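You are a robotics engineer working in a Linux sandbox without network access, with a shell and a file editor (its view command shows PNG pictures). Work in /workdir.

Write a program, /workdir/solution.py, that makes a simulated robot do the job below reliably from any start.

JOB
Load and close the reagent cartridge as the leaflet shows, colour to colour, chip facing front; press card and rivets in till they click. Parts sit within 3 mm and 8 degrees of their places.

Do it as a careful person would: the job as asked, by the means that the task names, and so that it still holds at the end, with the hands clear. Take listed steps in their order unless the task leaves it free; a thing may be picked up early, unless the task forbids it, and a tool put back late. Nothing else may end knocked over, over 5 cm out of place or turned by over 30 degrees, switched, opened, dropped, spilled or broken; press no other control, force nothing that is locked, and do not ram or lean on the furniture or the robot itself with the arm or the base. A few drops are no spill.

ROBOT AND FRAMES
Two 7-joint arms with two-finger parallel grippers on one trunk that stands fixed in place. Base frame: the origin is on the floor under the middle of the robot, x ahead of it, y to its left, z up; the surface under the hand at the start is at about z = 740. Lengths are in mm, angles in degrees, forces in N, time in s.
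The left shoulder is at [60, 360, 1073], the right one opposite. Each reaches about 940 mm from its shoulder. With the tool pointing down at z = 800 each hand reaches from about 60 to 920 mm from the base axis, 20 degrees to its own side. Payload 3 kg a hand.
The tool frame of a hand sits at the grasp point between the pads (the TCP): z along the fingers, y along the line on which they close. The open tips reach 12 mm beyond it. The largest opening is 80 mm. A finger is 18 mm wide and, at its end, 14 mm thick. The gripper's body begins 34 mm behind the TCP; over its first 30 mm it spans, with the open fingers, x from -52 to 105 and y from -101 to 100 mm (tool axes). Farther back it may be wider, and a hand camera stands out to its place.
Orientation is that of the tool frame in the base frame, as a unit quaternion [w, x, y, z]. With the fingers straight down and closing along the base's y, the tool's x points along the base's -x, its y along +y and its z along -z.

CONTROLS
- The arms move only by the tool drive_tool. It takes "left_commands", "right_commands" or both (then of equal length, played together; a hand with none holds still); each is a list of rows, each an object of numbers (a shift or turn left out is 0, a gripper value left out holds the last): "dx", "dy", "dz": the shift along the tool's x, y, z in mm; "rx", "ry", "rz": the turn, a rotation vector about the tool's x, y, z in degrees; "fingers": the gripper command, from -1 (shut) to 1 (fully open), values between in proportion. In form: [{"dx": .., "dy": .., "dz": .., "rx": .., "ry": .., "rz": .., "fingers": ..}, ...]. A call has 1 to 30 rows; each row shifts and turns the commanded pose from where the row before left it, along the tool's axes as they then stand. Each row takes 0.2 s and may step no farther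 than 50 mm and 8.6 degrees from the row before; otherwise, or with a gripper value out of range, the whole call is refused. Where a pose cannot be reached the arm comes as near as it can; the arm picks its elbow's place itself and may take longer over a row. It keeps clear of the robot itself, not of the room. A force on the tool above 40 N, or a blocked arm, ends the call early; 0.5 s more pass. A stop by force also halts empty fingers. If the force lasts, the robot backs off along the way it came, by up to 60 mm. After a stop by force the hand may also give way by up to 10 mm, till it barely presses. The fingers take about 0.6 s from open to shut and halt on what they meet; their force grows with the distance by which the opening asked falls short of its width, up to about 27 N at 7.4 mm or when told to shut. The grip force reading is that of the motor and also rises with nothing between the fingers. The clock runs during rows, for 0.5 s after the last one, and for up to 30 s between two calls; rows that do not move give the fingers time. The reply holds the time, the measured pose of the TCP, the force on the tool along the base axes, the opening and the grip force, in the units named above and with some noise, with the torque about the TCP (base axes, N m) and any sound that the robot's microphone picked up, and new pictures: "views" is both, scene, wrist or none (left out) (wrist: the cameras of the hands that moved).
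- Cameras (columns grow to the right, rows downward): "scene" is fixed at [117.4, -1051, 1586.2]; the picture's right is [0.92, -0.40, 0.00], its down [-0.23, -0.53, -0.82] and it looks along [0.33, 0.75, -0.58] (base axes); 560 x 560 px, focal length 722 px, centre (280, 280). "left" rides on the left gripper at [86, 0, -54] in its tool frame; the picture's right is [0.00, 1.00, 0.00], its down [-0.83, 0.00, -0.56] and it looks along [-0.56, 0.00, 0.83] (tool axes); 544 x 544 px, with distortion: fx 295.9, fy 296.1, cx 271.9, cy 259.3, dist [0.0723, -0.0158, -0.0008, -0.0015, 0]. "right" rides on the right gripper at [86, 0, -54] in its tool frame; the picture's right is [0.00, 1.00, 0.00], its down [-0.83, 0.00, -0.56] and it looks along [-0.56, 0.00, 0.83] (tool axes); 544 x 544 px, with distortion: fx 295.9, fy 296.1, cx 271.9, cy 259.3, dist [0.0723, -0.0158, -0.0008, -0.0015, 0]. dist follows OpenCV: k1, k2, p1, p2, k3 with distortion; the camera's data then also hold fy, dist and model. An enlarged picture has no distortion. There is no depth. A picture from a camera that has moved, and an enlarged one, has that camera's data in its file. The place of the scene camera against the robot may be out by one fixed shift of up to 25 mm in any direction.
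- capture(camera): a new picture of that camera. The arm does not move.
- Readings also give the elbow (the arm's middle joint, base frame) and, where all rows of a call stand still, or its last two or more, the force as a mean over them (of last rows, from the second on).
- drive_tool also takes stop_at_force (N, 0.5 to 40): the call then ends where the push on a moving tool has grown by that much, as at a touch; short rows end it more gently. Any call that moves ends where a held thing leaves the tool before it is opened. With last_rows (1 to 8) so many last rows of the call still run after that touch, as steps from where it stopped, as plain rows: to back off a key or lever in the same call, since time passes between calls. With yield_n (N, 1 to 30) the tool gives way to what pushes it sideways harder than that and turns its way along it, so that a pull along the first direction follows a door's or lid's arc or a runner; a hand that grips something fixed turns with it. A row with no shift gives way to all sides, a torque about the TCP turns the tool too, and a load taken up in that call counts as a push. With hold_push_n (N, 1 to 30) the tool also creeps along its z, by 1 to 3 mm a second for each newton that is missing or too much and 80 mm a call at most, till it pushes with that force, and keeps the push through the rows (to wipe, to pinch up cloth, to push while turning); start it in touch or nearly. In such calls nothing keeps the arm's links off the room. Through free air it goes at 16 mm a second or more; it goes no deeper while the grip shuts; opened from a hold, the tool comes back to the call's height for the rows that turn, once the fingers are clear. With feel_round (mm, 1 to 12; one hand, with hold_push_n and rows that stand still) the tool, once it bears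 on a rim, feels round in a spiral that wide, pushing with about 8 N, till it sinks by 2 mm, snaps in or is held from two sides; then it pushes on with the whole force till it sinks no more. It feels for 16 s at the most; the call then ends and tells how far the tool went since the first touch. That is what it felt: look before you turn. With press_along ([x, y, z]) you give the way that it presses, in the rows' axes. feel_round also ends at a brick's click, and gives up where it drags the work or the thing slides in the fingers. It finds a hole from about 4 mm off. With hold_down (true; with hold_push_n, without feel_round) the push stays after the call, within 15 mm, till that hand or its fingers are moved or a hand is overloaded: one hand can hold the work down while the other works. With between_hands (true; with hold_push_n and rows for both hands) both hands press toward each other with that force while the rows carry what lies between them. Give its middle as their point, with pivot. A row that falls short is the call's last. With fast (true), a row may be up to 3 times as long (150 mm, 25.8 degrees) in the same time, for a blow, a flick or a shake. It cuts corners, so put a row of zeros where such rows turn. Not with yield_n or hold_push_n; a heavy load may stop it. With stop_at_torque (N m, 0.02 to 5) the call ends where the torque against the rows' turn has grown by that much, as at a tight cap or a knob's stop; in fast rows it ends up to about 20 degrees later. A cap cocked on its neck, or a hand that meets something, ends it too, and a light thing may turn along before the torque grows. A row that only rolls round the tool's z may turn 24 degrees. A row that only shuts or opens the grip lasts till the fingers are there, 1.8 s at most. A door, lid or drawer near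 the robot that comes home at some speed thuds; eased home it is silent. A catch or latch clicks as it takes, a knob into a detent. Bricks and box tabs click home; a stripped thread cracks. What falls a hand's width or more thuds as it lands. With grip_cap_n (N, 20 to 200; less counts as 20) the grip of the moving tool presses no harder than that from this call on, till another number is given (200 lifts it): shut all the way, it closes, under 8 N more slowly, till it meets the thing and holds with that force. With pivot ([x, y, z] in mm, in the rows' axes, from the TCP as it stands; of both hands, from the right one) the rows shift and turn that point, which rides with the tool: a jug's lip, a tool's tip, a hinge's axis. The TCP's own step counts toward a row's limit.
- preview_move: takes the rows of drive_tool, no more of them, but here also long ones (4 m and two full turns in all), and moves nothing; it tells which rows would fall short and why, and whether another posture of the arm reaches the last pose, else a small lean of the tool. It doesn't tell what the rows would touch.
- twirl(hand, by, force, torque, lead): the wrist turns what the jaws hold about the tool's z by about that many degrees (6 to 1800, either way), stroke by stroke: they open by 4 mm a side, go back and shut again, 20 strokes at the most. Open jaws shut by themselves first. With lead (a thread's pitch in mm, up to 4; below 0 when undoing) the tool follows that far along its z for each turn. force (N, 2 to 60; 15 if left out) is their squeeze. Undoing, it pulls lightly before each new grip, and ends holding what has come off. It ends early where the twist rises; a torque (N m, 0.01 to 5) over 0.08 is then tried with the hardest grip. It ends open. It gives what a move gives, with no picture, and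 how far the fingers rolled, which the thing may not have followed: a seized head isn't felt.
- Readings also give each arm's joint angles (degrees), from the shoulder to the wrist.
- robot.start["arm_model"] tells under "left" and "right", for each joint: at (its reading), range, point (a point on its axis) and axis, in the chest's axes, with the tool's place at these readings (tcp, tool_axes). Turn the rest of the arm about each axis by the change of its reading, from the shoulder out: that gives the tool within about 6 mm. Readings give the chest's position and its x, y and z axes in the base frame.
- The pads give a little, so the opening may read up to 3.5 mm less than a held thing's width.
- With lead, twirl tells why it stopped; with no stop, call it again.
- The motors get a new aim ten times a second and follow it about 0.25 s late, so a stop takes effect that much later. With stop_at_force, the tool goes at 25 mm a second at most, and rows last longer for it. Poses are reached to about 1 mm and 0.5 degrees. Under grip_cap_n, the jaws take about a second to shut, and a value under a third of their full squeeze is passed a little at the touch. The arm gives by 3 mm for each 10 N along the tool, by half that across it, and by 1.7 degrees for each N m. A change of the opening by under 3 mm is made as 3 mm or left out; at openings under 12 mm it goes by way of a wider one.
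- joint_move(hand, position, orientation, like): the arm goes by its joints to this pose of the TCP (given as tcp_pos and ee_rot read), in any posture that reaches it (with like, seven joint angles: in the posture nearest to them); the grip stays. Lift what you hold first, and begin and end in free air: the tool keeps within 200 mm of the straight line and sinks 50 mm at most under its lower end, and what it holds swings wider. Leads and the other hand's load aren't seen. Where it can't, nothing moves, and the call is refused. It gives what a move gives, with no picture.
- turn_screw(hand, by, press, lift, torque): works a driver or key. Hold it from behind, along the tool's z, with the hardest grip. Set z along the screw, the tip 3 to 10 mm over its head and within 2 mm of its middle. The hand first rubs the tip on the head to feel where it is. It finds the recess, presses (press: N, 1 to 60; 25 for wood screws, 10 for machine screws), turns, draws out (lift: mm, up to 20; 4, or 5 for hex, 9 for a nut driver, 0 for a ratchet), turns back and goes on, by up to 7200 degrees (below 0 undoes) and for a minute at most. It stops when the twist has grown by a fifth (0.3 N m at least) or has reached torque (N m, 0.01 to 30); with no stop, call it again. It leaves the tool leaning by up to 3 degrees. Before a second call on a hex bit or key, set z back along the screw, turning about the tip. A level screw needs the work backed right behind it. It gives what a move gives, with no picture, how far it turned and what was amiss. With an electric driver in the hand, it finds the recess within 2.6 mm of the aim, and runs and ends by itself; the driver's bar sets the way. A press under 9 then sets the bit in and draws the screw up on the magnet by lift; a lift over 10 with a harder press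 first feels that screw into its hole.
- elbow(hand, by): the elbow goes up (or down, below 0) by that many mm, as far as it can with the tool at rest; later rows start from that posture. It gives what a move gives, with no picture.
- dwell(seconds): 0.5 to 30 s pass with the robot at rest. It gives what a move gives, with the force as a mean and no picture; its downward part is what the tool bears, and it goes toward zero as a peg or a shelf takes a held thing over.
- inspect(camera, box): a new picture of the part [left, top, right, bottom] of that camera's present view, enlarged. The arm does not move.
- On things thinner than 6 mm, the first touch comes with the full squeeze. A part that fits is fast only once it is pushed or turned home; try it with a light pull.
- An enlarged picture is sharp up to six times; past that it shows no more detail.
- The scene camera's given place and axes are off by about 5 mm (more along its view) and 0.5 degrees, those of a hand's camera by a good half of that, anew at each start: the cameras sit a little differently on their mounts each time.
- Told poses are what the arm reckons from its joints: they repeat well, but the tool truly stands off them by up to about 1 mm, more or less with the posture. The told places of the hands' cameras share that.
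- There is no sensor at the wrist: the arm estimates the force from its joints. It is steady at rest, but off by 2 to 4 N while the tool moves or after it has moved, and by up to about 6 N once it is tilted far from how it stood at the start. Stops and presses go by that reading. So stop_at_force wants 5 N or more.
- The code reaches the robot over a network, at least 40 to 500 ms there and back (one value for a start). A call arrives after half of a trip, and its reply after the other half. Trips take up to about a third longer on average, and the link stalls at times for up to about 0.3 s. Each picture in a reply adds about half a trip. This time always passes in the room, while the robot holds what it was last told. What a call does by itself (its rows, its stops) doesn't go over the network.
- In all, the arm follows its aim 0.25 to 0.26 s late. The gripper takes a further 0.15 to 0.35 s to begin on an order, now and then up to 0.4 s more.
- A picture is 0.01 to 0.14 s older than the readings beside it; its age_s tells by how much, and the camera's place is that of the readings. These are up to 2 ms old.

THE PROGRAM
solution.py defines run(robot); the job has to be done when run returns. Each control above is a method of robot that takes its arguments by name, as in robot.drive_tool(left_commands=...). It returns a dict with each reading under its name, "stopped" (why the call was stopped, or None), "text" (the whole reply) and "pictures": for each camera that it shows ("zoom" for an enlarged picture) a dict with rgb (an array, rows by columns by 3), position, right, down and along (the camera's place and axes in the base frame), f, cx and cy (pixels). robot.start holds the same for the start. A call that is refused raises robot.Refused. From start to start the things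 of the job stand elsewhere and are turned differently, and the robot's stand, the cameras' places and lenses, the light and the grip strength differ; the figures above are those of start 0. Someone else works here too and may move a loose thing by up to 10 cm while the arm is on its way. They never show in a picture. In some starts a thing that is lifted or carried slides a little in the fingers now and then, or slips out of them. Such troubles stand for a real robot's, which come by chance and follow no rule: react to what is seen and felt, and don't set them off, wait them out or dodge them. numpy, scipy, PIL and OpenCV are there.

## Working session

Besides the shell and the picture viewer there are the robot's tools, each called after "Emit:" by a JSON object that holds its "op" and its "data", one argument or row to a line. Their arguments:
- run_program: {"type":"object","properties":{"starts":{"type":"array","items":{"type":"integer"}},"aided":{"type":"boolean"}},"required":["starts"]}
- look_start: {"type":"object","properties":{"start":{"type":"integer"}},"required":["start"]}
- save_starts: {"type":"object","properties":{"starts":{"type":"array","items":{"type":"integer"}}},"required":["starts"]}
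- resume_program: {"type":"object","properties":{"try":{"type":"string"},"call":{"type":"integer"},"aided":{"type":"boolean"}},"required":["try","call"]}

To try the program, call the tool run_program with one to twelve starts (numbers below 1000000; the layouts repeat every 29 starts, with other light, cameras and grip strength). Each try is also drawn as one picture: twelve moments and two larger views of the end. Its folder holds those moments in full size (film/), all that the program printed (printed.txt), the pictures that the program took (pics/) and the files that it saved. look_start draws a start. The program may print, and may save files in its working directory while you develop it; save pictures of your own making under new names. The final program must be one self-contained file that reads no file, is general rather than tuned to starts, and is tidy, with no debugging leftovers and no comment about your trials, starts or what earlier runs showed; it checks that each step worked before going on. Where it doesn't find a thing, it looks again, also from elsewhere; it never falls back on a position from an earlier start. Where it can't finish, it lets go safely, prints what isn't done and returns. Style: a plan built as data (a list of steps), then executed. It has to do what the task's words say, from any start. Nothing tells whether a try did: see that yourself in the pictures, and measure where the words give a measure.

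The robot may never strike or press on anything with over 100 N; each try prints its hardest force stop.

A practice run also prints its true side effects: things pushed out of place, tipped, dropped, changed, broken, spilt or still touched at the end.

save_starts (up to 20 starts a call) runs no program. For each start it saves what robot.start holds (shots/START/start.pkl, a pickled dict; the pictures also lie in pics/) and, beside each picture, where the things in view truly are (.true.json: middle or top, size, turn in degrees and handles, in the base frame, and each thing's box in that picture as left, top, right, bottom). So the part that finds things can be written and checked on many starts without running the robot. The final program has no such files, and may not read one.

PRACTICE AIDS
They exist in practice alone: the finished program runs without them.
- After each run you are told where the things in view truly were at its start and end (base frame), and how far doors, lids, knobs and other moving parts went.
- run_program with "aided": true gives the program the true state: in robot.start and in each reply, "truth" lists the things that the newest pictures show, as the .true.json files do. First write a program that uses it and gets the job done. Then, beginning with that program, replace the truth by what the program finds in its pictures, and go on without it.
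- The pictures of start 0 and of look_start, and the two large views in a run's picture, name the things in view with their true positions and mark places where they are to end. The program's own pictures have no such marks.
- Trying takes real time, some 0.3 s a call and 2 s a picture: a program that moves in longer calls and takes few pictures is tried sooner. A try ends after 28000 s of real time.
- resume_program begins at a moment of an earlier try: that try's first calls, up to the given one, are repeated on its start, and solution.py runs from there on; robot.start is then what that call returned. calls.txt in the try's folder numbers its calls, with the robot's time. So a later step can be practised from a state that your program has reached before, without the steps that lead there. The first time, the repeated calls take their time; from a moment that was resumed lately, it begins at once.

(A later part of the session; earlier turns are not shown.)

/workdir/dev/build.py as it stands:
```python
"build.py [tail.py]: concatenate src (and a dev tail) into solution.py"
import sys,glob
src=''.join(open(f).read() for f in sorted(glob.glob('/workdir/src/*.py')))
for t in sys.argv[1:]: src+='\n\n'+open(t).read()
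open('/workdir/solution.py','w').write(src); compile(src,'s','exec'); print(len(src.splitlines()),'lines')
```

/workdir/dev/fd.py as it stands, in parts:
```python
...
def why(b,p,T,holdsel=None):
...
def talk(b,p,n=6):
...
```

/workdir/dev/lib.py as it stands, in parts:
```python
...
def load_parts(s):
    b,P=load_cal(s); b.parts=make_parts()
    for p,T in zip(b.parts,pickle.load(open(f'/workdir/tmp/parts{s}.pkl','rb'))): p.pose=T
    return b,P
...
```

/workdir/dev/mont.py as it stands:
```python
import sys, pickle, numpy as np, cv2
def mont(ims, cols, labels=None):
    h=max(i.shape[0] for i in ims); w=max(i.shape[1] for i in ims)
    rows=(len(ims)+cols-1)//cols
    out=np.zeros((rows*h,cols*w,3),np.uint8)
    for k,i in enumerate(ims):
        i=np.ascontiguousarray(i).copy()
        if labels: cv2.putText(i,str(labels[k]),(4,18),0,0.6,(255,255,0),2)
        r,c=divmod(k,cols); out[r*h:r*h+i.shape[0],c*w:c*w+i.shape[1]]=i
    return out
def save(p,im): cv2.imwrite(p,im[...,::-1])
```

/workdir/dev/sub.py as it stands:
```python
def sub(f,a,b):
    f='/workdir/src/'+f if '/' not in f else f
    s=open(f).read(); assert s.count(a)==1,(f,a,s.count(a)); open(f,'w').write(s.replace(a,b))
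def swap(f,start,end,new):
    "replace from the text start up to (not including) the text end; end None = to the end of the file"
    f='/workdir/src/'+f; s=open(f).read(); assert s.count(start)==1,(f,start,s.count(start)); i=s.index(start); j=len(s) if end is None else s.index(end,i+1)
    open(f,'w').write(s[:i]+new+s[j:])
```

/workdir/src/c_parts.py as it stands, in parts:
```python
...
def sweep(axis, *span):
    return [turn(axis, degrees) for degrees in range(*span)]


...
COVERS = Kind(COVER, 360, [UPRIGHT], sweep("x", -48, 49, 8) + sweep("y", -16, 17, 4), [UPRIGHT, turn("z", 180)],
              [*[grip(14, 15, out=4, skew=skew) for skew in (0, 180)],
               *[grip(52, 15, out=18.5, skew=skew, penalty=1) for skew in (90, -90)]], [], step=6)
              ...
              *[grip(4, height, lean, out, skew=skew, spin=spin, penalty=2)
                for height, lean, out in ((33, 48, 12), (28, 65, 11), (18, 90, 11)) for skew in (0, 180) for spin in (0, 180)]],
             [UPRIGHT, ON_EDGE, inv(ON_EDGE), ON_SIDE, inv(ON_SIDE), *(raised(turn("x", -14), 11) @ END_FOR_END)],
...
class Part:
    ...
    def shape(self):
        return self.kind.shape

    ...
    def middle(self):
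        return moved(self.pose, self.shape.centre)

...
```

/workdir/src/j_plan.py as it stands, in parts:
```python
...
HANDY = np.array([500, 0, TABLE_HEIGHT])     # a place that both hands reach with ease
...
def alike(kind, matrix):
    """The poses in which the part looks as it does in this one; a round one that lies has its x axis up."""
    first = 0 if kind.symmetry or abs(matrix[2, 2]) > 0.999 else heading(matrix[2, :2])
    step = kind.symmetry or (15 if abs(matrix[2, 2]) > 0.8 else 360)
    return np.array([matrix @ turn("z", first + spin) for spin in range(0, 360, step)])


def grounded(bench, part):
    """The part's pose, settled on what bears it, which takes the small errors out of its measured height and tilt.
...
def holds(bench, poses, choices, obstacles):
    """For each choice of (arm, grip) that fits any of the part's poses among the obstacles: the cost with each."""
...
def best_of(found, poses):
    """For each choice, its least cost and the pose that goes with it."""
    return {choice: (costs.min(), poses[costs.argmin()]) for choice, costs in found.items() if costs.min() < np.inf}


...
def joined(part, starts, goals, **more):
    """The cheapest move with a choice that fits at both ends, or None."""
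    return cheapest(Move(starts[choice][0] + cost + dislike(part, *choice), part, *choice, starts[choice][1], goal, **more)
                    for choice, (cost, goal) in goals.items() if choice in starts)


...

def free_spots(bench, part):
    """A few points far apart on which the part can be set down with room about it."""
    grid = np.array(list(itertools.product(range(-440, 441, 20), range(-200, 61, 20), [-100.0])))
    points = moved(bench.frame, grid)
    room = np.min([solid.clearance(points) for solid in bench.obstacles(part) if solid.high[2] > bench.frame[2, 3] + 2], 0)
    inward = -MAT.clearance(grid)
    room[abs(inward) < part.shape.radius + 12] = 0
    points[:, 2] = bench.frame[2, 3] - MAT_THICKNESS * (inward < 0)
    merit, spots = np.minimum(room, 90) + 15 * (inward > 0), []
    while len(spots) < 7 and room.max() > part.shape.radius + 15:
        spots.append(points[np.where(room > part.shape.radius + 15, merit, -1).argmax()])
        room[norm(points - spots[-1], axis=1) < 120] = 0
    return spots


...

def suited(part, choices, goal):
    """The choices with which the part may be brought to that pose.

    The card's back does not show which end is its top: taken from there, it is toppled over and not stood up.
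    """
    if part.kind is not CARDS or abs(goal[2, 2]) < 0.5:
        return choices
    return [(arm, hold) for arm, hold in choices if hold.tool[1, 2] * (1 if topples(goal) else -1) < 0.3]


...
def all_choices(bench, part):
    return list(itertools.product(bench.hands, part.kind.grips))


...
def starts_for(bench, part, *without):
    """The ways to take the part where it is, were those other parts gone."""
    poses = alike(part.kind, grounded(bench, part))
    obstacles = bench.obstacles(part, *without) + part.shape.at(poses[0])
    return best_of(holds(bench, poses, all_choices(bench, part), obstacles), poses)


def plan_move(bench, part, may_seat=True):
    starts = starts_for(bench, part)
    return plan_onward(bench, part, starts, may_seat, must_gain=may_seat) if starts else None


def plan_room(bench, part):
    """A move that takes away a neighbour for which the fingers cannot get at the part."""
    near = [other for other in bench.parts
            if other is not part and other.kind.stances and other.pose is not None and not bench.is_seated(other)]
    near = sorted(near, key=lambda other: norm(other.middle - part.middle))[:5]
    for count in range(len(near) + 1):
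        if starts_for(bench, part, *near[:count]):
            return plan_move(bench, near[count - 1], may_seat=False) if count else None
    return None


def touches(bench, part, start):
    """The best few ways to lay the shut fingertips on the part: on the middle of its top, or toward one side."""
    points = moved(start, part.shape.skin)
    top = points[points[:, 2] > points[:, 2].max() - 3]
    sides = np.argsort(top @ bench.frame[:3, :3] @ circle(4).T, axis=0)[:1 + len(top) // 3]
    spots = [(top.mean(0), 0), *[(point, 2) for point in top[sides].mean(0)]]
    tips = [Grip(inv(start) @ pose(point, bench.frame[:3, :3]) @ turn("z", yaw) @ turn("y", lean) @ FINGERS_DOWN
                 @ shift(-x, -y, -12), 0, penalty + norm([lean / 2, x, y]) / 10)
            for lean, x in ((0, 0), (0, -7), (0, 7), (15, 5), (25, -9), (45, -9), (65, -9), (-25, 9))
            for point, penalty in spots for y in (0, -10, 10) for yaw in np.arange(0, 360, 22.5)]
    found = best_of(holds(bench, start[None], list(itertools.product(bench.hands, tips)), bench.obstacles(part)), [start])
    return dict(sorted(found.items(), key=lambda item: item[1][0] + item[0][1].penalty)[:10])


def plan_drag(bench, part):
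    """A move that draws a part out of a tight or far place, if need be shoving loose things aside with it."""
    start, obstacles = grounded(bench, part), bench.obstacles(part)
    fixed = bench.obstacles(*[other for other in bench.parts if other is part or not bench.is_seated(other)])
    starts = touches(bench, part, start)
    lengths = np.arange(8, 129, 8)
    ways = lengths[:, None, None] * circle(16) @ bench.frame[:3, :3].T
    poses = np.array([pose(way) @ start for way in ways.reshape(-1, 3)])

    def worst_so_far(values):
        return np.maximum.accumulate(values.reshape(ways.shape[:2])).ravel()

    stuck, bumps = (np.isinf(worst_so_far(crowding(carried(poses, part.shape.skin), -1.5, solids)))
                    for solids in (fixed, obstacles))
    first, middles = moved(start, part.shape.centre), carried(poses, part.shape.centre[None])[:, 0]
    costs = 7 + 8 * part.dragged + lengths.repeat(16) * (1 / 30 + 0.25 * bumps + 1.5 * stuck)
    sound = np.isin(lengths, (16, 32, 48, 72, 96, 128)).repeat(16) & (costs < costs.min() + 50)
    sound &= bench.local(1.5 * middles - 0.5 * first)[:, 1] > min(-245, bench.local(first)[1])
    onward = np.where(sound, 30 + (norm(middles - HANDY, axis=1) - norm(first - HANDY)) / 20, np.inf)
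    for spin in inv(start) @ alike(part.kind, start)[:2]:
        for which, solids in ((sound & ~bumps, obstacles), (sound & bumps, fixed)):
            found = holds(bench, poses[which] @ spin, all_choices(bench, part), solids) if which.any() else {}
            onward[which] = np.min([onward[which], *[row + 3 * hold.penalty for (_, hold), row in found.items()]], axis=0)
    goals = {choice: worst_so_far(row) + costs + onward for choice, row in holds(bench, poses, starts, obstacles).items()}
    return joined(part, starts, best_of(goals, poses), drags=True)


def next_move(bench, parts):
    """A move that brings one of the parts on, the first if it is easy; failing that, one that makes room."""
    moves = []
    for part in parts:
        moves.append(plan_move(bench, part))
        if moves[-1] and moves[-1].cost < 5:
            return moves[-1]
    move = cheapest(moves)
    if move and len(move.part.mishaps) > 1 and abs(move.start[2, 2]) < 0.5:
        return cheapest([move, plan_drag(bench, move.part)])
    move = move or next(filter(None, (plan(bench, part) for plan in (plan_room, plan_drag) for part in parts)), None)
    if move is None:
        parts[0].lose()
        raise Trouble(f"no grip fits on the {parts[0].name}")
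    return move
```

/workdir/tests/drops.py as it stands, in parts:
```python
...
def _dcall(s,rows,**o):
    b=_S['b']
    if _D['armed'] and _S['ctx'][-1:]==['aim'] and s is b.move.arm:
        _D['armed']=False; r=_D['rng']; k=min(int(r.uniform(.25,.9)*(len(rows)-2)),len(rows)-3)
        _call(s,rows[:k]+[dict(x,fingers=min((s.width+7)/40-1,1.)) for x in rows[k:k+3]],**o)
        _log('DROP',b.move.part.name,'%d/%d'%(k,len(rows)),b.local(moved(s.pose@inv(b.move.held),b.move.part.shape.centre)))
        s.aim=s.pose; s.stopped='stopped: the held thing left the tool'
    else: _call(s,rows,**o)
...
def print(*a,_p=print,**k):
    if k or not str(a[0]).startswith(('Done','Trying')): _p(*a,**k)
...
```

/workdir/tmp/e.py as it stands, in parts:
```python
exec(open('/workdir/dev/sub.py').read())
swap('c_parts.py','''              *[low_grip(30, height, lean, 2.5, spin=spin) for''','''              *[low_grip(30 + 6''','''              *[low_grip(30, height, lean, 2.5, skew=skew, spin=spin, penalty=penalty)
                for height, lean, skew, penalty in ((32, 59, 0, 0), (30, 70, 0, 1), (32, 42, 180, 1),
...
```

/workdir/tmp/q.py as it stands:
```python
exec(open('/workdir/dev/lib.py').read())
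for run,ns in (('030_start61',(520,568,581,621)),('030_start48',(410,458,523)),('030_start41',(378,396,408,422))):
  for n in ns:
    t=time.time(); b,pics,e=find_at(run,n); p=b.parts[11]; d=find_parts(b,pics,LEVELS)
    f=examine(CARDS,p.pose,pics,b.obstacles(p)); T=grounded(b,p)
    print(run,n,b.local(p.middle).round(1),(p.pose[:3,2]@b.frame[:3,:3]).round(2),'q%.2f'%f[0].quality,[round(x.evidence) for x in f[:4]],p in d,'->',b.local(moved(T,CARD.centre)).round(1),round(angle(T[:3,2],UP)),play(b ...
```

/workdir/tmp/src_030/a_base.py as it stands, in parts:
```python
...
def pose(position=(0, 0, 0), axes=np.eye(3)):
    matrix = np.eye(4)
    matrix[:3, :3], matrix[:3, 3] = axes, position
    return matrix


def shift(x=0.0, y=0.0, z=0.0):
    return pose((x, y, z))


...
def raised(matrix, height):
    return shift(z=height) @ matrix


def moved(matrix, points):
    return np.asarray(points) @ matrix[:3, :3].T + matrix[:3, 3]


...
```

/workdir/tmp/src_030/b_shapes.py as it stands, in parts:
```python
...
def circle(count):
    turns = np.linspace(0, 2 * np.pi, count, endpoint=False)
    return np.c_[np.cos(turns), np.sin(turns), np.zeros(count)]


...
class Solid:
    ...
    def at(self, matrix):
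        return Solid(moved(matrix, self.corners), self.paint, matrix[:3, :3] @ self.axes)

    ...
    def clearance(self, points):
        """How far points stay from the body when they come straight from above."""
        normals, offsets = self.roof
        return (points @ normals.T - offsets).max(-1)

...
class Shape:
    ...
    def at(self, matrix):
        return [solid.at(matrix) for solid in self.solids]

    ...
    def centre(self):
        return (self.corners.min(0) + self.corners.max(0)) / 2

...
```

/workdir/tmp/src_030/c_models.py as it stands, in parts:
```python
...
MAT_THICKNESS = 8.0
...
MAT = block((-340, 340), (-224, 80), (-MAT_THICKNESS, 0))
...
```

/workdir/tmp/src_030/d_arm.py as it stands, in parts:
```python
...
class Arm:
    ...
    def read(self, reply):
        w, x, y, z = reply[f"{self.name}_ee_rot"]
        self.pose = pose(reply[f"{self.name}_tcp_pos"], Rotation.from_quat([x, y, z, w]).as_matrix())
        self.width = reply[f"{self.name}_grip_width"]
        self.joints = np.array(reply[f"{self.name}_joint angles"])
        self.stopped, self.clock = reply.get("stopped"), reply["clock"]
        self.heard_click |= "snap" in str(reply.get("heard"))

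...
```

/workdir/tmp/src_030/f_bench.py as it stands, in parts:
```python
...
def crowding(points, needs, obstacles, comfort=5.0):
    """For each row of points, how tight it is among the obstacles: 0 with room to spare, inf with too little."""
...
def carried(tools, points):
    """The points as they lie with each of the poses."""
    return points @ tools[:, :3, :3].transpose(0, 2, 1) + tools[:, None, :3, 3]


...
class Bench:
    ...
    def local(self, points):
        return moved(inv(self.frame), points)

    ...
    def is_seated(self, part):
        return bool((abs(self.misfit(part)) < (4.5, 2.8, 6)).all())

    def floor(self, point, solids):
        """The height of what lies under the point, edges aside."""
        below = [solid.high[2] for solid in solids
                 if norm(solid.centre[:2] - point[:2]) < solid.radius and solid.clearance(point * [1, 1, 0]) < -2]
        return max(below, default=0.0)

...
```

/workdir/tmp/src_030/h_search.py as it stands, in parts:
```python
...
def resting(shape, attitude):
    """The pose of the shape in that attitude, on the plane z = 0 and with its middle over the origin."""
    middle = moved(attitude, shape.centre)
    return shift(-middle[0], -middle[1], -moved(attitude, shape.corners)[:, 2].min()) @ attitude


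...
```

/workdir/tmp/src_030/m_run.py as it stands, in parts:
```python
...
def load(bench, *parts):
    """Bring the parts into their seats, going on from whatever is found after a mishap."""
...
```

```bash
cd /workdir && export OMP_NUM_THREADS=1 OPENBLAS_NUM_THREADS=1 && python3 - <<'E'
exec(open('/workdir/dev/sub.py').read())
sub('c_parts.py','''                for height, lean, out in ((33, 48, 12), (28, 65, 11), (18, 90, 11)) for skew in (0, 180) for spin in (0, 180)]],''','''                for height, lean, out in ((33, 48, 12), (28, 65, 11), (18, 90, 11), (18, 90, 17))
                for skew in (0, 180) for spin in (0, 180)]],''')
swap('j_plan.py','def plan_drag(','def next_move(','''def plan_drag(bench, part):
    """A move that draws a part out of a tight or far place, if need be shoving loose things a little aside with it.

    The part and the fingertips may sink on their way, so the loose things that it does not lie on count as higher.
    """
    start, obstacles = grounded(bench, part), bench.obstacles(part)
    movable = [other for other in bench.parts if other is not part and other.pose is not None and not bench.is_seated(other)]
    fixed = bench.obstacles(part, *movable)
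    snags = [solid.at(shift(z=5)) for other in movable for solid in other.shape.at(other.pose)
             if solid.clearance(moved(start, part.shape.skin)).min() > 2]
    starts = touches(bench, part, start)
    lengths = np.arange(8, 129, 8)
    ways = lengths[:, None, None] * circle(16) @ bench.frame[:3, :3].T
    poses = np.array([pose(way) @ start for way in ways.reshape(-1, 3)])

    def so_far(values, gather=np.maximum):
        return gather.accumulate(values.reshape(ways.shape[:2])).ravel()

    stuck, bumps = (np.isinf(so_far(crowding(carried(poses, part.shape.skin), -1.5, solids)))
                    for solids in (fixed, obstacles + snags))
    first, middles = moved(start, part.shape.centre), carried(poses, part.shape.centre[None])[:, 0]
    costs = 7 + 8 * part.dragged + lengths.repeat(16) * (1 / 30 + 0.25 * bumps + 1.5 * stuck)
    sound = np.isin(lengths, (16, 32, 48, 72, 96, 128)).repeat(16) & (costs < costs.min() + 50)
    sound &= so_far(8 * bumps, np.add) <= 24
    sound &= bench.local(1.5 * middles - 0.5 * first)[:, 1] > min(-245, bench.local(first)[1])
    onward = np.where(sound, 30 + (norm(middles - HANDY, axis=1) - norm(first - HANDY)) / 20, np.inf)
    for spin in inv(start) @ alike(part.kind, start)[:2]:
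        for which, solids in ((sound & ~bumps, obstacles), (sound & bumps, fixed)):
            found = holds(bench, poses[which] @ spin, all_choices(bench, part), solids) if which.any() else {}
            onward[which] = np.min([onward[which], *[row + 3 * hold.penalty for (_, hold), row in found.items()]], axis=0)
    goals = {choice: so_far(row) + costs + onward for choice, row in holds(bench, poses, starts, obstacles + snags).items()}
    return joined(part, starts, best_of(goals, poses), drags=True)


''')
E
python3 tmp/q.py; cat dev/mc2.py
```

```text
030_start61 520 [-40.9 -60.3   2.9] [0.   0.99 0.12] q0.85 [106, 51, 48, 15] False -> [-40.9 -60.3   4.4] 82 d[-52. -72.]16 h11 S3 4s
030_start61 568 [-43.  -63.3   3.9] [-0.01  1.   -0.04] q0.72 [99, 43, 43, 23] False -> [-43.  -63.3   4.2] 83 h11 S3 2s
030_start61 581 [-43.  -62.6   2.4] [-0.02  1.   -0.02] q0.72 [93, 39, 38, 26] False -> [-43.  -62.6   4.2] 83 h11 S3 2s
030_start61 621 [-42.1 -64.3   2.5] [ 0.01  1.   -0.  ] q0.70 [98, 43, 42, 10] False -> [-42.1 -64.3   4.1] 83 h11 S3 2s
030_start48 410 [-32.3 -67.2  14.2] [ 0.99  0.13 -0.  ] q0.71 [34, 33, 30, 30] True -> [-32.3 -67.2  15.1] 90 h11 S5 2s
030_start48 458 [-17.5 -67.4  13.5] [0.99 0.13 0.01] q0.78 [53, 30, 29, 16] True -> [-17.5 -67.4  15.1] 90 h9 S3 4s
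030_start48 523 [ 12.7 -68.3  13.8] [0.99 0.13 0.03] q0.76 [58, 35, 30, 27] True -> [ 12.7 -68.3  15.1] 90 h10 S3 2s
030_start41 378 [-106.   -76.8   13.5] [ 0.99 -0.12 -0.02] q0.75 [55, 29, 27, 24] False -> [-106.   -76.8   15. ] 90 h10 S3 2s
030_start41 396 [-96.5 -57.    4.5] [ 0.96 -0.29  0.01] q0.72 [76, 35, 34, 30] False -> [-96.5 -57.    4.5] 89 d[-67. -69.]39 d[-51. -69.]47 d[-35. -69.]55 d[-19. -69.]63 d[-13. -84.]51 d[  2. -90.]58 d[ 17. -84.]61 18s
030_start41 408 [-82.  -61.8   2.7] [ 0.97 -0.25 -0.04] q0.70 [95, 35, 34, 24] False -> [-82.  -61.8   4.3] 92 d[-82. -78.]19 d[-88. -93.]27 d[-72. -93.]30 h12 S3 8s
030_start41 422 [-81.4 -68.    0.8] [ 0.99 -0.13 -0.05] q0.84 [99, 43, 43, 21] False -> [-81.4 -68.    2.1] 90 d[-69. -98.]15 h10 S3 6s
"kinematic Monte Carlo of drops close to the cartridge: mc2.py seed count"
exec(open('/workdir/dev/mc.py').read().split("def job")[0])
def job(a):
    s,seed=a; rng=np.random.default_rng([s,seed]); b,P=load_parts(s); del P; out=[]; base=[p.pose for p in b.parts]
    for k in (11,11,12,rng.integers(3),rng.integers(3,11),rng.integers(7,11),rng.integers(14,18)):
        for i,q in enumerate(b.parts): q.pose=b.frame@q.seat if i<k else base[i]; q.dragged=0
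        p=b.parts[k]; at=moved(b.frame,p.seat[:3,3]); at=at+unit(p.middle-at)*rng.uniform(0,90); T=land(b,p,at,rng)
        if T is None: continue
        p.pose=T; state=[q.pose for q in b.parts]; steps=''; res='loop'
        for _ in range(9):
            try: mm=next_move(b,[p]); mm.drags or carry(b,mm)
            except Trouble as e: res=str(e)[:14]; break
            steps+='d' if mm.drags else 'S' if mm.seats else 'h' if mm.part is p else 'o'; apply(b,mm)
            if b.is_seated(p): res='ok'; break
        out.append(('drop',s,p.name,res,steps,b.local(moved(T,p.shape.centre)).round().astype(int).tolist(),round(angle(T[:3,2],UP)),round(heading(b.frame[:3,:3].T@T[:3,2])),state))
    return out
if __name__=='__main__':
    seed,count=int(sys.argv[1]),int(sys.argv[2]); allr=[]
    with Pool(2) as pool:
        for r in pool.imap_unordered(job,[(s,seed+i) for i in range(count) for s in [0,1,2,4,5,8,11,14,16,18,20,23,28]]): allr+=r
    pickle.dump(allr,open('/workdir/tmp/mc.pkl','wb')); import collections
    for k in ('card','tube','tank','vial','rivet'): print(k,collections.Counter(r[4] if r[3]=='ok' else 'FAIL' for r in allr if k in r[2]).most_common())
    for i,r in enumerate(allr):
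        if r[3]!='ok': print(i,*r[1:8])
```

```bash
cd /workdir && export OMP_NUM_THREADS=1 OPENBLAS_NUM_THREADS=1 && sed -i 's/np.add) <= 24/np.add) <= 40/' src/j_plan.py && python3 tmp/q.py | tail -3 && time timeout 560 python3 dev/mc2.py 5 2
```

```text
030_start41 396 [-96.5 -57.    4.5] [ 0.96 -0.29  0.01] q0.72 [76, 35, 34, 30] False -> [-96.5 -57.    4.5] 89 d[-67. -69.]39 d[-51. -69.]47 d[ -7. -88.]45 d[  8. -82.]38 h10 S3 12s
030_start41 408 [-82.  -61.8   2.7] [ 0.97 -0.25 -0.04] q0.70 [95, 35, 34, 24] False -> [-82.  -61.8   4.3] 92 d[-82. -78.]19 d[-88. -93.]27 d[-72. -93.]30 h12 S3 8s
030_start41 422 [-81.4 -68.    0.8] [ 0.99 -0.13 -0.05] q0.84 [99, 43, 43, 21] False -> [-81.4 -68.    2.1] 90 d[-69. -98.]15 h10 S3 6s
card [('hS', 14), ('S', 8), ('dhS', 7), ('dhhS', 6), ('dS', 5), ('hhS', 3), ('hhhS', 2), ('dddhhS', 1), ('ddohS', 1), ('ohS', 1), ('FAIL', 1), ('ddddhS', 1), ('ohhS', 1), ('dohhhS', 1)]
tube [('hS', 10), ('dS', 9), ('S', 4), ('hhS', 2), ('dhhS', 1)]
tank [('S', 22), ('hS', 4)]
vial [('S', 24), ('hS', 18), ('dhS', 3), ('oS', 2), ('FAIL', 2), ('dS', 1), ('hhS', 1), ('ohS', 1)]
rivet [('S', 11), ('hS', 7), ('dS', 6), ('hhS', 2)]
109 4 yellow vial no grip fits o  [156, 59, 9] 88 159
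119 1 chip card loop ddddddddd [-66, -71, 2] 90 -161
137 11 yellow vial no grip fits o  [148, 19, 9] 88 -117
real	3m1.988s
user	5m45.129s
sys	0m2.321s
```

```bash
cd /workdir && export OMP_NUM_THREADS=1 OPENBLAS_NUM_THREADS=1 && cat dev/mct.py; cat > tmp/q2.py <<'E'
exec(open('/workdir/dev/lib.py').read())
R=pickle.load(open('/workdir/tmp/mc.pkl','rb'))
for i in (109,137,119):
    r=R[i]; b,P=load_parts(r[1])
    for q,T in zip(b.parts,r[-1]): q.pose=T
    p=[q for q in b.parts if q.name==r[2]][0]
    print(i,[(q.name,b.local(q.middle).round().tolist()) for q in b.parts if norm(q.middle-p.middle)<110 and not b.is_seated(q)])
    T=p.pose; talk(b,p,4)
    if p.pose is None:
        p.pose=T; print([(q.name,b.local(q.middle).round().tolist()) for q in b.parts if norm(q.middle-p.middle)<160 and not b.is_seated(q)]); print(len(starts_for(b,p)),len(touches(b,p,grounded(b,p))),b.local(b.leaflet[:3,3])); why(b,p,grounded(b,p))
E
python3 tmp/q2.py
```

```text
exec(open('/workdir/dev/lib.py').read())
R=pickle.load(open('tmp/mc.pkl','rb'))
for i in map(int,sys.argv[1:]):
    r=R[i]; b,P=load_parts(r[1])
    for q,T in zip(b.parts,r[-1]): q.pose=T
    p=[q for q in b.parts if q.name==r[2]][0]; talk(b,p,5)
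109 [('yellow vial', [156.0, 59.0, 9.0]), ('green vial', [236.0, 9.0, 27.0]), ('blue vial', [97.0, 80.0, 27.0]), ('brown vial', [182.0, 15.0, 27.0])]
 seat r0:0 r1:0 r2:0 r3:0 r4:1 r5:1
  at [156.  59.   9.] axis [-0.9  0.4  0. ] fz -0.0 starts  -> no grip fits on the yellow vial
[('yellow vial', [156.0, 59.0, 9.0]), ('green vial', [236.0, 9.0, 27.0]), ('blue vial', [97.0, 80.0, 27.0]), ('brown vial', [182.0, 15.0, 27.0])]
0 10 [ 15.49 130.37  -7.53]
g2 -67.5@[ 15 207 123] ; g3 -67.5@[ 15 207 123] ; g4 -38.0@[ 15 207 123] ; g5 -38.0@[ 15 207 123] ; g6 -16.8@[ 15 207 123] ; g7 -12.9@[ 15 207 123] ; g8 -24.7@[ 15 207 123] ; g9 -8.5@[121 28 30] ; g10 -9.7@[121 28 30] ; g11 -9.3@[121 28 30] ; g12 -12.8@[ 15 207 123] ; g13 -9.8@[121 28 30] ; g14 -8.7@[121 -28 30] ; g15 -8.5@[121 28 30] ; g16 -9.7@[121 28 30] ; g17 -9.3@[121 28 30] ; g18 -12.8@[ 15 207 123] ; g19 -9.8@[121 28 30] ; g20 -8.7@[121 -28 30] ; g21 -8.6@[121 28 30] ; g22 -9.7@[121 28 30] ; g23 -9.3@[121 28 30] ; g24 -11.1@[ 15 207 123] ; g25 -9.8@[121 28 30] ; g26 -8.7@[121 -28 30] ; 
137 [('yellow vial', [148.0, 19.0, 9.0]), ('green vial', [250.0, -14.0, 28.0]), ('blue vial', [131.0, 82.0, 28.0]), ('brown vial', [182.0, 38.0, 28.0])]
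 seat l0:0 l1:0 l2:0 l3:0 l5:2 r2:1 r3:0 r5:0
  at [148.  19.   9.] axis [-0.5 -0.9  0. ] fz -0.0 starts  -> no grip fits on the yellow vial
[('yellow vial', [148.0, 19.0, 9.0]), ('green vial', [250.0, -14.0, 28.0]), ('blue vial', [131.0, 82.0, 28.0]), ('brown vial', [182.0, 38.0, 28.0])]
0 10 [ 12.19 180.81  -7.84]
g2 -72.4@[ 0 -72 -4] ; g3 -34.7@[54 0 18] ; g4 -33.1@[  0 -142  2] ; g5 -18.9@[54 0 18] ; g6 -11.5@[40 27 53] ; g7 -10.5@[40 27 53] ; g8 -12.3@[54 0 18] ; g9 -7.1@[121 28 30] ; g10 -9.9@[40 27 53] ; g11 -7.3@[250 -14 49] ; g12 -10.3@[40 27 53] ; g13 -7.7@[182 38 49] ; g14 -8.3@[250 -14 49] ; g15 -7.1@[121 28 30] ; g16 -9.9@[40 27 53] ; g17 -7.3@[250 -14 49] ; g18 -10.3@[40 27 53] ; g19 -7.1@[121 28 30] ; g20 -8.3@[250 -14 49] ; g21 -7.1@[121 28 30] ; g22 -9.8@[40 27 53] ; g23 -7.4@[250 -14 49] ; g24 -8.9@[40 27 53] ; g25 -7.0@[121 28 30] ; g26 -8.3@[250 -14 49] ; g27 -7.1@[121 28 30] ; g28 -9.
119 [('chip card', [-66.0, -71.0, 2.0]), ('cover', [-0.0, -142.0, 12.0])]
 seat l0:0 l1:2 l2:2 l4:1 l9:2 l11:5 l13:1 l15:1 l21:5 r0:2 r1:0 r2:1 r9:2 r13:1 r15:1 r21:4
  at [-66. -71.   2.] axis [-0.9 -0.3  0. ] fz -1.0 starts  -> drag 40
  at [-50. -71.   2.] axis [-0.9 -0.3  0. ] fz -1.0 starts  -> drag 48
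  at [-34. -71.   2.] axis [-0.9 -0.3  0. ] fz -1.0 starts  -> drag 56
  at [-50. -71.   2.] axis [-0.9 -0.3  0. ] fz -1.0 starts  -> drag 64
```

```bash
cd /workdir && export OMP_NUM_THREADS=1 OPENBLAS_NUM_THREADS=1 && python3 - <<'E'
exec(open('/workdir/dev/sub.py').read())
sub('j_plan.py','''    The part and the fingertips may sink on their way, so the loose things that it does not lie on count as higher.
''','''    The part and the fingertips may sink on their way, so lower things that it does not lie on count as raised.
''')
sub('j_plan.py','''    fixed = bench.obstacles(part, *movable)
    snags = [solid.at(shift(z=5)) for other in movable for solid in other.shape.at(other.pose)
             if solid.clearance(moved(start, part.shape.skin)).min() > 2]
''','''    fixed, points = bench.obstacles(part, *movable), moved(start, part.shape.skin)
    snags = [solid.at(shift(z=5)) for other in movable for solid in other.shape.at(other.pose)
             if solid.high[2] < points[:, 2].max() + 2 and solid.clearance(points).min() > 2]
''')
sub('j_plan.py','''    start, obstacles = grounded(bench, part), bench.obstacles(part)
    movable = [other for other in bench.parts if other is not part and other.pose is not None and not bench.is_seated(other)]
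''','''    start, obstacles, movable = grounded(bench, part), bench.obstacles(part), neighbours(bench, part, 200)
''')
sub('j_plan.py','np.add) <= 40','np.add) <= 24')
swap('j_plan.py','def plan_room(','def touches(','''def neighbours(bench, part, within):
    """The loose parts that come so near to the part's middle, the nearest first."""
    gaps = {other: min(solid.clearance(part.middle) for solid in other.shape.at(other.pose))
            for other in bench.parts if other is not part and other.pose is not None and not bench.is_seated(other)}
    return sorted((other for other in gaps if gaps[other] < within), key=gaps.get)


def plan_room(bench, part):
    """A move that takes away a neighbour for which the fingers cannot get at the part."""
    near = neighbours(bench, part, 130)[:5]
    for count in range(len(near) + 1):
        if starts_for(bench, part, *near[:count]):
            return plan_move(bench, near[count - 1], may_seat=False) if count else None
    return None


def plan_way_out(bench, part):
    """A drag if that promises well; otherwise a close neighbour is taken away first."""
    move = plan_drag(bench, part)
    if move and move.cost < 22:
        return move
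    return next(filter(None, (plan_move(bench, other, may_seat=False) for other in neighbours(bench, part, 55))), move)


''')
sub('j_plan.py','for plan in (plan_room, plan_drag)','for plan in (plan_room, plan_way_out)')
swap('j_plan.py','def free_spots(','def suited(','''def things_on_mat(bench, part):
    return [solid for solid in bench.obstacles(part) if solid.high[2] > bench.frame[2, 3] + 2]


def free_spots(bench, part):
    """A few points far apart on which the part can be set down with room about it."""
    grid = np.array(list(itertools.product(range(-440, 441, 20), range(-200, 61, 20), [-100.0])))
    points = moved(bench.frame, grid)
    room = np.min([solid.clearance(points) for solid in things_on_mat(bench, part)], 0)
    inward = -MAT.clearance(grid)
    room[abs(inward) < part.shape.radius + 12] = 0
    points[:, 2] = bench.frame[2, 3] - MAT_THICKNESS * (inward < 0)
    merit, spots = np.minimum(room, 90) + 15 * (inward > 0), []
    while len(spots) < 7 and room.max() > part.shape.radius + 15:
        spots.append(points[np.where(room > part.shape.radius + 15, merit, -1).argmax()])
        room[norm(points - spots[-1], axis=1) < 120] = 0
    return spots


def cover_halts(bench, part, start):
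    """The places on the mat that have room for the cover; it is in the way where it is, so the farther the better."""
    poses = np.array([bench.frame @ shift(u, v) for u in range(-280, 281, 40) for v in (-180, -20, 28)])
    poses = poses[np.isfinite(crowding(carried(poses, part.shape.skin), 5.0, things_on_mat(bench, part)))]
    ways = norm(poses[:, :3, 3] - start, axis=1)
    return [(poses[index] @ sweep("z", 0, 360, 180), 11 - min(ways[index], 240) / 30) for index in np.argsort(-ways)[:6]]


def halts(bench, part):
    """The places where the part can be left on its way: the poses that it may have there, and what that costs."""
    turns = np.array(sweep("z", 0, 360, 20))
    start = (part.trace if part.pose is None else part.pose)[:3, 3]
    if part.kind is COVERS:
        return cover_halts(bench, part, start)
    return [(pose(spot + stance[:3, 3]) @ turns @ resting(part.shape, stance),
             3 + (norm(spot - start) + norm(spot - bench.frame[:3, 3])) / 500)
            for spot in free_spots(bench, part) for stance in part.kind.stances]


''')
E
python3 tmp/q.py; python3 tmp/q2.py; cat dev/mc.py; sed -n '/def clearance/,/def top/p;/def skin/,/^$/p' src/b_shapes.py
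```

```text
030_start61 520 [-40.9 -60.3   2.9] [0.   0.99 0.12] q0.85 [106, 51, 48, 15] False -> [-40.9 -60.3   4.4] 82 o4 h10 S2 3s
030_start61 568 [-43.  -63.3   3.9] [-0.01  1.   -0.04] q0.72 [99, 43, 43, 23] False -> [-43.  -63.3   4.2] 83 h11 S3 2s
030_start61 581 [-43.  -62.6   2.4] [-0.02  1.   -0.02] q0.72 [93, 39, 38, 26] False -> [-43.  -62.6   4.2] 83 h11 S3 2s
030_start61 621 [-42.1 -64.3   2.5] [ 0.01  1.   -0.  ] q0.70 [98, 43, 42, 10] False -> [-42.1 -64.3   4.1] 83 h11 S3 2s
030_start48 410 [-32.3 -67.2  14.2] [ 0.99  0.13 -0.  ] q0.71 [34, 33, 30, 30] True -> [-32.3 -67.2  15.1] 90 h11 S5 3s
030_start48 458 [-17.5 -67.4  13.5] [0.99 0.13 0.01] q0.78 [53, 30, 29, 16] True -> [-17.5 -67.4  15.1] 90 h9 S3 4s
030_start48 523 [ 12.7 -68.3  13.8] [0.99 0.13 0.03] q0.76 [58, 35, 30, 27] True -> [ 12.7 -68.3  15.1] 90 h10 S3 2s
030_start41 378 [-106.   -76.8   13.5] [ 0.99 -0.12 -0.02] q0.75 [55, 29, 27, 24] False -> [-106.   -76.8   15. ] 90 h10 S3 2s
030_start41 396 [-96.5 -57.    4.5] [ 0.96 -0.29  0.01] q0.72 [76, 35, 34, 30] False -> [-96.5 -57.    4.5] 89 o4 d[ -8. -94.]17 h9 S2 7s
030_start41 408 [-82.  -61.8   2.7] [ 0.97 -0.25 -0.04] q0.70 [95, 35, 34, 24] False -> [-82.  -61.8   4.3] 92 d[-82. -78.]19 o3 d[ -82. -126.]18 S3 8s
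030_start41 422 [-81.4 -68.    0.8] [ 0.99 -0.13 -0.05] q0.84 [99, 43, 43, 21] False -> [-81.4 -68.    2.1] 90 d[-69. -98.]15 h10 S3 6s
109 [('yellow vial', [156.0, 59.0, 9.0]), ('green vial', [236.0, 9.0, 27.0]), ('blue vial', [97.0, 80.0, 27.0]), ('brown vial', [182.0, 15.0, 27.0])]
 seat r0:0 r1:0 r2:0 r3:0 r4:1 r5:1
  at [156.  59.   9.] axis [-0.9  0.4  0. ] fz -0.0 starts  -> drag 19
  at [168.  89.   9.] axis [-0.9  0.4  0. ] fz 0.1 starts r42:1 r44:1 -> ('right', 44, 88) 28
  at [400.  60.   0.] axis [-0.3 -1.   0. ] fz -0.0 starts r6:2 r7:1 r9:1 r10:1 r11:1 r12:1 r13:1 r14:1 r15:1 r16:1 r17:1 r18:1 r19:1 r20:1 r21:1 r22 -> ('right', 7, 0) 5
  at [400.  60.  19.] axis [0. 0. 1.] fz -0.0 starts r0:1 r1:1 r2:1 r3:1 r4:1 r5:1 r6:1 r7:1 r8:1 r12:1 r24:1 -> ('right', 0, 'SEAT') 1
137 [('yellow vial', [148.0, 19.0, 9.0]), ('green vial', [250.0, -14.0, 28.0]), ('blue vial', [131.0, 82.0, 28.0]), ('brown vial', [182.0, 38.0, 28.0])]
 seat l0:0 l1:0 l2:0 l3:0 l5:2 r2:1 r3:0 r5:0
  at [148.  19.   9.] axis [-0.5 -0.9  0. ] fz -0.0 starts  -> ('right', 0, 0) 5
  at [148.  19.   9.] axis [-0.5 -0.9  0. ] fz -0.0 starts  -> drag 14
  at [267.  68.   9.] axis [-0.5 -0.9  0. ] fz -0.1 starts l7:2 l12:2 l24:1 r7:2 r12:2 r14:3 r20:3 r21:1 r22:1 r23:1 r24:1 r25:1 r26:2 r27:1 r28:1 r2 -> ('right', 7, 0) 6
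  at [ 280. -180.   28.] axis [0. 0. 1.] fz -0.0 starts l0:1 l1:1 l2:1 l3:1 l4:1 l5:1 l6:1 l7:1 l8:1 l12:1 l24:1 r0:1 r1:1 r2:1 r3:1 r4:1 r5:1 r6: -> ('left', 0, 'SEAT') 1
119 [('chip card', [-66.0, -71.0, 2.0]), ('cover', [-0.0, -142.0, 12.0])]
 seat l0:0 l1:2 l2:2 l4:1 l9:2 l11:5 l13:1 l15:1 l21:5 r0:2 r1:0 r2:1 r9:2 r13:1 r15:1 r21:4
  at [-66. -71.   2.] axis [-0.9 -0.3  0. ] fz -1.0 starts  -> ('right', 1, 0) 5
  at [-66. -71.   2.] axis [-0.9 -0.3  0. ] fz -1.0 starts  -> drag 13
  at [   2. -139.    2.] axis [-0.9 -0.3  0. ] fz -1.0 starts l8:2 l10:1 l12:5 l14:5 l20:1 l24:1 l26:1 l28:3 l30:1 r10:4 r12:1 r14:1 r24:2 r26:1 r28:1 r -> ('left', 8, 14) 15
  at [  87. -190.    2.] axis [ 0.6 -0.8 -0. ] fz 1.0 starts l9:3 l11:2 l13:1 l15:1 l17:1 l19:2 l21:2 l23:1 l25:1 l27:1 l29:1 l31:2 r11:2 r17:1 r19:2 r -> ('left', 13, 'SEAT') 3
"kinematic Monte Carlo of drops: mc.py seed count"
exec(open('/workdir/dev/lib.py').read())
from multiprocessing import Pool
import copy
cv2.setNumThreads(1)
def put(arm,T): arm.aim=arm.pose=T; arm.joints=arm.postures(T[None])[0][0]
def carry(b,m):
    m.held=m.grip.tool; put(m.arm,raised(m.start@m.held,MARGIN)); m.arm.width=m.grip.width; keep=m.part.pose; m.part.pose=None
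    foot=moved(m.goal,m.part.shape.corners)[:,2].min(); tool=raised(m.goal@m.held,b.point(0,0,POST_TOP)[2]-foot if m.seats else 0)
    if m.seats: tool=pose(-36*tool[:3,2]*[1,1,0])@tool
    try: return b.free_route(m.arm,raised(tool,MARGIN),load_of(m))
    finally: m.part.pose=keep
def apply(b,m):
    for a in b.arms: a.parked=a is not m.arm
    p=m.part; p.dragged+=m.drags; p.pose=raised(m.goal,-p.kind.catch) if m.seats and b.misfit(Part('',p.kind,p.seat,pose=m.goal))[2]<20 else m.goal
    if m.drags:
        c=b.parts[13]; d=unit(m.goal[:3,3]-m.start[:3,3])
        while p is not c and not b.is_seated(c) and np.isinf(crowding(moved(p.pose,p.shape.skin)[None],-1.,COVER.at(c.pose)))[0]: c.pose=pose(2*d)@c.pose
    if p.kind is CARDS:
        if not m.seats and not m.drags and topples(m.goal):
            z=moved(m.goal,p.shape.corners)[:,2].min()-11; d=unit(m.goal[:3,1]*[1,1,0]); p.pose=pose(p.middle*[1,1,0]+[0,0,z]+12*d)@turn('z',heading(d)-90*np.sign(m.goal[2,2]))@resting(p.shape,inv(ON_EDGE))
    elif not m.seats and -.5<m.goal[2,2]<-.1 and not m.drags:
        z=moved(m.goal,p.shape.corners)[:,2].min(); p.pose=pose(p.middle*[1,1,0]+[0,0,z])@turn('z',heading(m.goal[:3,2])+180)@resting(p.shape,ON_SIDE)
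def land(b,p,at,rng):
    obs=b.obstacles(p); k=p.kind
    rests={TANKS:[UPRIGHT]*4+[ON_SIDE]*4+[ON_EDGE],VIALS:[UPRIGHT]+[tipped(88.5)]*4,TUBES:[tipped(88.5)],CARDS:[ON_EDGE,inv(ON_EDGE)],RIVETS:[ON_SIDE]*6+[ON_HEAD],COVERS:[UPRIGHT]}[k]
    for n in range(200):
        xy=at[:2]+rng.normal(0,14+n/2,2); yaw=rng.uniform(0,360) if k is not COVERS else heading(p.pose[:,0])+rng.normal(0,8)
        z=b.floor(np.r_[xy,0],obs)
        if z<700 or z>815: continue
        T=shift(*xy,z)@turn('z',yaw)@resting(p.shape,rests[rng.integers(len(rests))])
        if np.isfinite(crowding(moved(T,p.shape.skin)[None],-.3,obs))[0]: return T
def job(a):
    s,seed,rate=a; rng=np.random.default_rng([s,seed]); b,P=load_parts(s); del P; out=[]
    order=[p for p in b.parts if p.pose is not None and abs(b.local(p.middle)[0])<130 and b.local(p.middle)[1]>55]
    for p in order:
        m=plan_move(b,p,False)
        if m: apply(b,m)
    for group in (b.parts[:3],b.parts[3:7],b.parts[7:11],b.parts[11:13],b.parts[13:14],b.parts[14:]):
        for n in range(14):
            left=[p for p in group if p.pose is not None and not b.is_seated(p)]
            if not left: break
            try: m=next_move(b,left); t=time.time(); R=None if m.drags else carry(b,m); t=time.time()-t
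            except Trouble as e: out.append(('BASE',s,str(e))); break
            if R is not None:
                p=m.part; foot=(carried(R,load_of(m))[...,2].min(1)-748); bad=~np.isfinite(m.arm.postures(R)[1])
                out.append(('route',s,p.name,len(R),foot.round().astype(int).tolist(),int(bad.sum()),round(t,2)))
                if rng.random()<rate*(3 if p.kind in(CARDS,TUBES) else 1):
                    keep=[q.pose for q in b.parts]; i=int(min(rng.uniform(0,1),rng.uniform(0,1.3))*len(R)); T=land(b,p,moved(R[i]@inv(m.held),p.shape.centre),rng)
                    if T is not None:
                        p.pose=T; state=[q.pose for q in b.parts]; steps=''; res='loop'
                        for _ in range(8):
                            try: mm=next_move(b,[p]); mm.drags or carry(b,mm)
                            except Trouble as e: res=str(e)[:14]; break
                            steps+='d' if mm.drags else 'S' if mm.seats else 'h' if mm.part is p else 'o'; apply(b,mm)
                            if b.is_seated(p): res='ok'; break
                        out.append(('drop',s,p.name,res,steps,b.local(moved(T,p.shape.centre)).round().astype(int).tolist(),round(angle(T[:3,2],UP)),round(heading(b.frame[:3,:3].T@T[:3,2])),state))
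                    for q,k in zip(b.parts,keep): q.pose=k; q.dragged=0
            apply(b,m)
    return out
if __name__=='__main__':
    seed,count,rate=int(sys.argv[1]),int(sys.argv[2]),float(sys.argv[3]); L=list(map(int,sys.argv[4:])) or [0,1,2,4,5,8,11,14,16,18,20,23,28]; allr=[]
    with Pool(2) as pool:
        for r in pool.imap_unordered(job,[(s,seed+i,rate) for i in range(count) for s in L]): allr+=r; pickle.dump(allr,open('/workdir/tmp/mc.pkl','wb'))
    def clearance(self, points):
        """How far points stay from the body when they come straight from above."""
        normals, offsets = self.roof
        return (points @ normals.T - offsets).max(-1)

    def top(self, places):
    def skin(self, spacing):
        """Points spread over the surface."""
        local = self.corners @ self.axes
        lines = [np.linspace(a, b, int(np.ceil((b - a) / spacing)) + 1) for a, b in zip(local.min(0), local.max(0))]
        points = np.array(list(itertools.product(*lines))) @ self.axes.T
        normals, offsets = self.faces
        for _ in range(2):
            excess = points @ normals.T - offsets
            points = points - np.maximum(excess.max(1), 0)[:, None] * normals[excess.argmax(1)]
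        return points[(points @ normals.T - offsets).max(1) > -0.3 * spacing]

def skin(solids, spacing):
    """Points about that far apart on the outside of the solids."""
    points = np.concatenate([solid.skin(spacing) for solid in solids])
    for solid in solids:
        normals, offsets = solid.faces
        points = points[(points @ normals.T - offsets).max(1) > -0.3 * spacing]
    return points[np.unique(np.floor(points / (0.6 * spacing)), axis=0, return_index=True)[1]]

    def skin(self):
        return skin(self.solids, max(3, self.radius / 10))
```

```bash
cd /workdir && export OMP_NUM_THREADS=1 OPENBLAS_NUM_THREADS=1 && python3 - <<'E'
exec(open('/workdir/dev/sub.py').read())
swap('j_plan.py','def neighbours(','def plan_room(','''def neighbours(bench, part, within):
    """The loose parts that come so near to the part's middle, the nearest first; not one on which it lies."""
    gaps = {}
    for other in bench.parts:
        if other is not part and other.pose is not None and not bench.is_seated(other):
            solids = other.shape.at(other.pose)
            if not 0 < bench.floor(part.middle, solids) < part.middle[2]:
                gaps[other] = min(solid.clearance(part.middle) for solid in solids)
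    return sorted((other for other in gaps if gaps[other] < within), key=gaps.get)


''')
E
time timeout 280 python3 dev/mc2.py 5 2; ls tmp/*parts* 2>/dev/null | wc -l; time timeout 280 python3 dev/mc.py 0 1 0; python3 - <<'E'
import pickle,collections
R=pickle.load(open('/workdir/tmp/mc.pkl','rb')); print([r for r in R if r[0]=='BASE']); print(collections.Counter(r[1] for r in R if r[0]=='route'), collections.Counter(r[1] for r in R if r[0]=='route' and r[2]=='cover'))
E
```

```text
card [('hS', 14), ('S', 8), ('dhS', 7), ('dhhS', 6), ('dS', 5), ('hhS', 3), ('hhhS', 2), ('ddohS', 1), ('odS', 1), ('ohS', 1), ('odhS', 1), ('doohS', 1), ('ohhS', 1), ('dohhhS', 1)]
tube [('hS', 10), ('dS', 9), ('S', 4), ('hhS', 2), ('dhhS', 1)]
tank [('S', 22), ('hS', 4)]
vial [('S', 24), ('hS', 18), ('oS', 2), ('odhS', 2), ('dhS', 2), ('dS', 1), ('dhhS', 1), ('hhS', 1), ('ohS', 1)]
rivet [('S', 11), ('hS', 7), ('dS', 6), ('hhS', 2)]
13
[]
Counter({14: 26, 4: 23, 2: 23, 16: 21, 0: 20, 5: 20, 8: 20, 28: 20, 23: 20, 1: 18, 11: 18, 18: 18, 20: 18}) Counter({1: 1, 0: 1, 4: 1, 5: 1, 2: 1, 8: 1, 11: 1, 16: 1, 18: 1, 20: 1, 14: 1, 28: 1, 23: 1})
real	3m10.910s
user	5m58.251s
sys	0m2.369s

real	1m39.305s
user	3m13.734s
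sys	0m0.694s
```

```bash
cd /workdir && export OMP_NUM_THREADS=1 OPENBLAS_NUM_THREADS=1 && (timeout 500 python3 dev/cardfind.py 2>&1 | cut -c1-170 | tail -32); sed -i 's/^_RATE=.*; _D=/_RATE={CARDS:1.,TUBES:.8,COVERS:.15,TANKS:.2,VIALS:.3,RIVETS:.35}; _D=/; s/r.uniform(.25,.9)/r.uniform(.3,.85)/' tests/drops.py && python3 dev/build.py tests/trace.py tests/drops.py && cp -r src tmp/src_031
```

```text
55 03040 374 [ 377. -219.   -7.] 2 err 1.1 [0 1] [(119, 0.88), (63, 0.89)]
56 03040 393 [219.  40.   1.] 2 err 1.1 [0 1] [(84, 0.72), (29, 0.71)]
57 03040 407 [193. -69.  21.] 2 err 0.5 [0 1] [(87, 0.79), (38, 0.82)]
58 03040 428 [-42. -38.  42.] 2 err 1.0 [-1 0] [(54, 0.83), (29, 0.86)]
59 03041 378 [-107.  -76.   15.] 2 err 1.8 [-1 0] [(55, 0.75), (29, 0.76)]
60 03041 396 [-96. -58.   7.] 2 err 2.9 [0 1] [(76, 0.72), (35, 0.72)]
61 03041 408 [-82. -62.   5.] 2 err 2.4 [0 1] [(95, 0.7), (35, 0.7)]
62 03041 422 [-81. -68.   2.] 2 err 1.3 [0 1] [(99, 0.84), (43, 0.85)]
63 03041 436 [-67. -82.   2.] 2 err 1.5 [0 1] [(101, 0.84), (43, 0.84)]
64 03041 447 [ -90. -104.    2.] 2 err 2.7 [0 1] [(88, 0.82), (31, 0.81)]
65 03041 465 [260.  39.   2.] 2 err 1.2 [0 1] [(116, 0.88), (61, 0.89)]
66 03041 485 [-42. -38.  43.] 2 err 0.9 [-1 0] [(45, 0.81), (25, 0.81)]
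67 03048 410 [-32. -67.  15.] 2 err 0.7 [1 0] [(34, 0.71), (33, 0.7)]
68 03048 458 [-17. -67.  15.] 2 err 1.4 [-1 0] [(53, 0.78), (30, 0.8)]
69 03048 474 [ -2. -66.  15.] 2 err 1.7 [-1 0] [(54, 0.81), (32, 0.8)]
70 03048 504 [ 12. -68.  15.] 2 err 1.7 [-1 0] [(55, 0.8), (31, 0.77)]
71 03048 539 [ 26. -66.  15.] 2 err 1.6 [-1 0] [(58, 0.79), (31, 0.79)]
72 03048 556 [ 42. -65.  15.] 2 err 1.5 [-1 0] [(57, 0.78), (30, 0.67)]
73 03048 572 [ 57. -64.  15.] 2 err 1.1 [-1 0] [(58, 0.79), (38, 0.8)]
74 03048 588 [ 71. -83.   2.] 2 err 1.0 [ 0 -1] [(35, 0.79), (35, 0.79)]
75 03048 609 [ 179. -180.    2.] 2 err 2.6 [ 0 -1] [(39, 0.84), (37, 0.81)]
76 03048 635 [ 174. -197.    2.] 2 err 1.5 [0 1] [(110, 0.85), (53, 0.85)]
77 03048 654 [-42. -38.  44.] 2 err 0.9 [-1 0] [(58, 0.82), (33, 0.86)]
78 03061 468 [-125.  -78.    3.] 2 err 1.0 [ 0 -1] [(53, 0.79), (53, 0.79)]
79 03061 504 [ 205. -198.    1.] 2 err 1.0 [0 1] [(92, 0.87), (35, 0.86)]
80 03061 520 [-40. -61.   4.] 2 err 1.6 [0 1] [(106, 0.85), (51, 0.85)]
81 03061 568 [-43. -63.   4.] 2 err 0.3 [0 1] [(99, 0.72), (43, 0.72)]
82 03061 621 [-41. -65.   4.] 2 err 1.9 [0 1] [(98, 0.7), (43, 0.7)]
83 03061 705 [-38. -65.   4.] 2 err 1.0 [0 1] [(111, 0.85), (54, 0.84)]
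84 03061 718 [-47. -69.   1.] 2 err 1.4 [0 1] [(91, 0.79), (36, 0.79)]
85 03066 382 [-211.  -85.   18.] 2 err 0.5 [-1 0] [(56, 0.73), (30, 0.72)]
86 03066 399 [-41. -38.  43.] 2 err 0.6 [-1 0] [(28, 0.81), (25, 0.8)]
2345 lines
```

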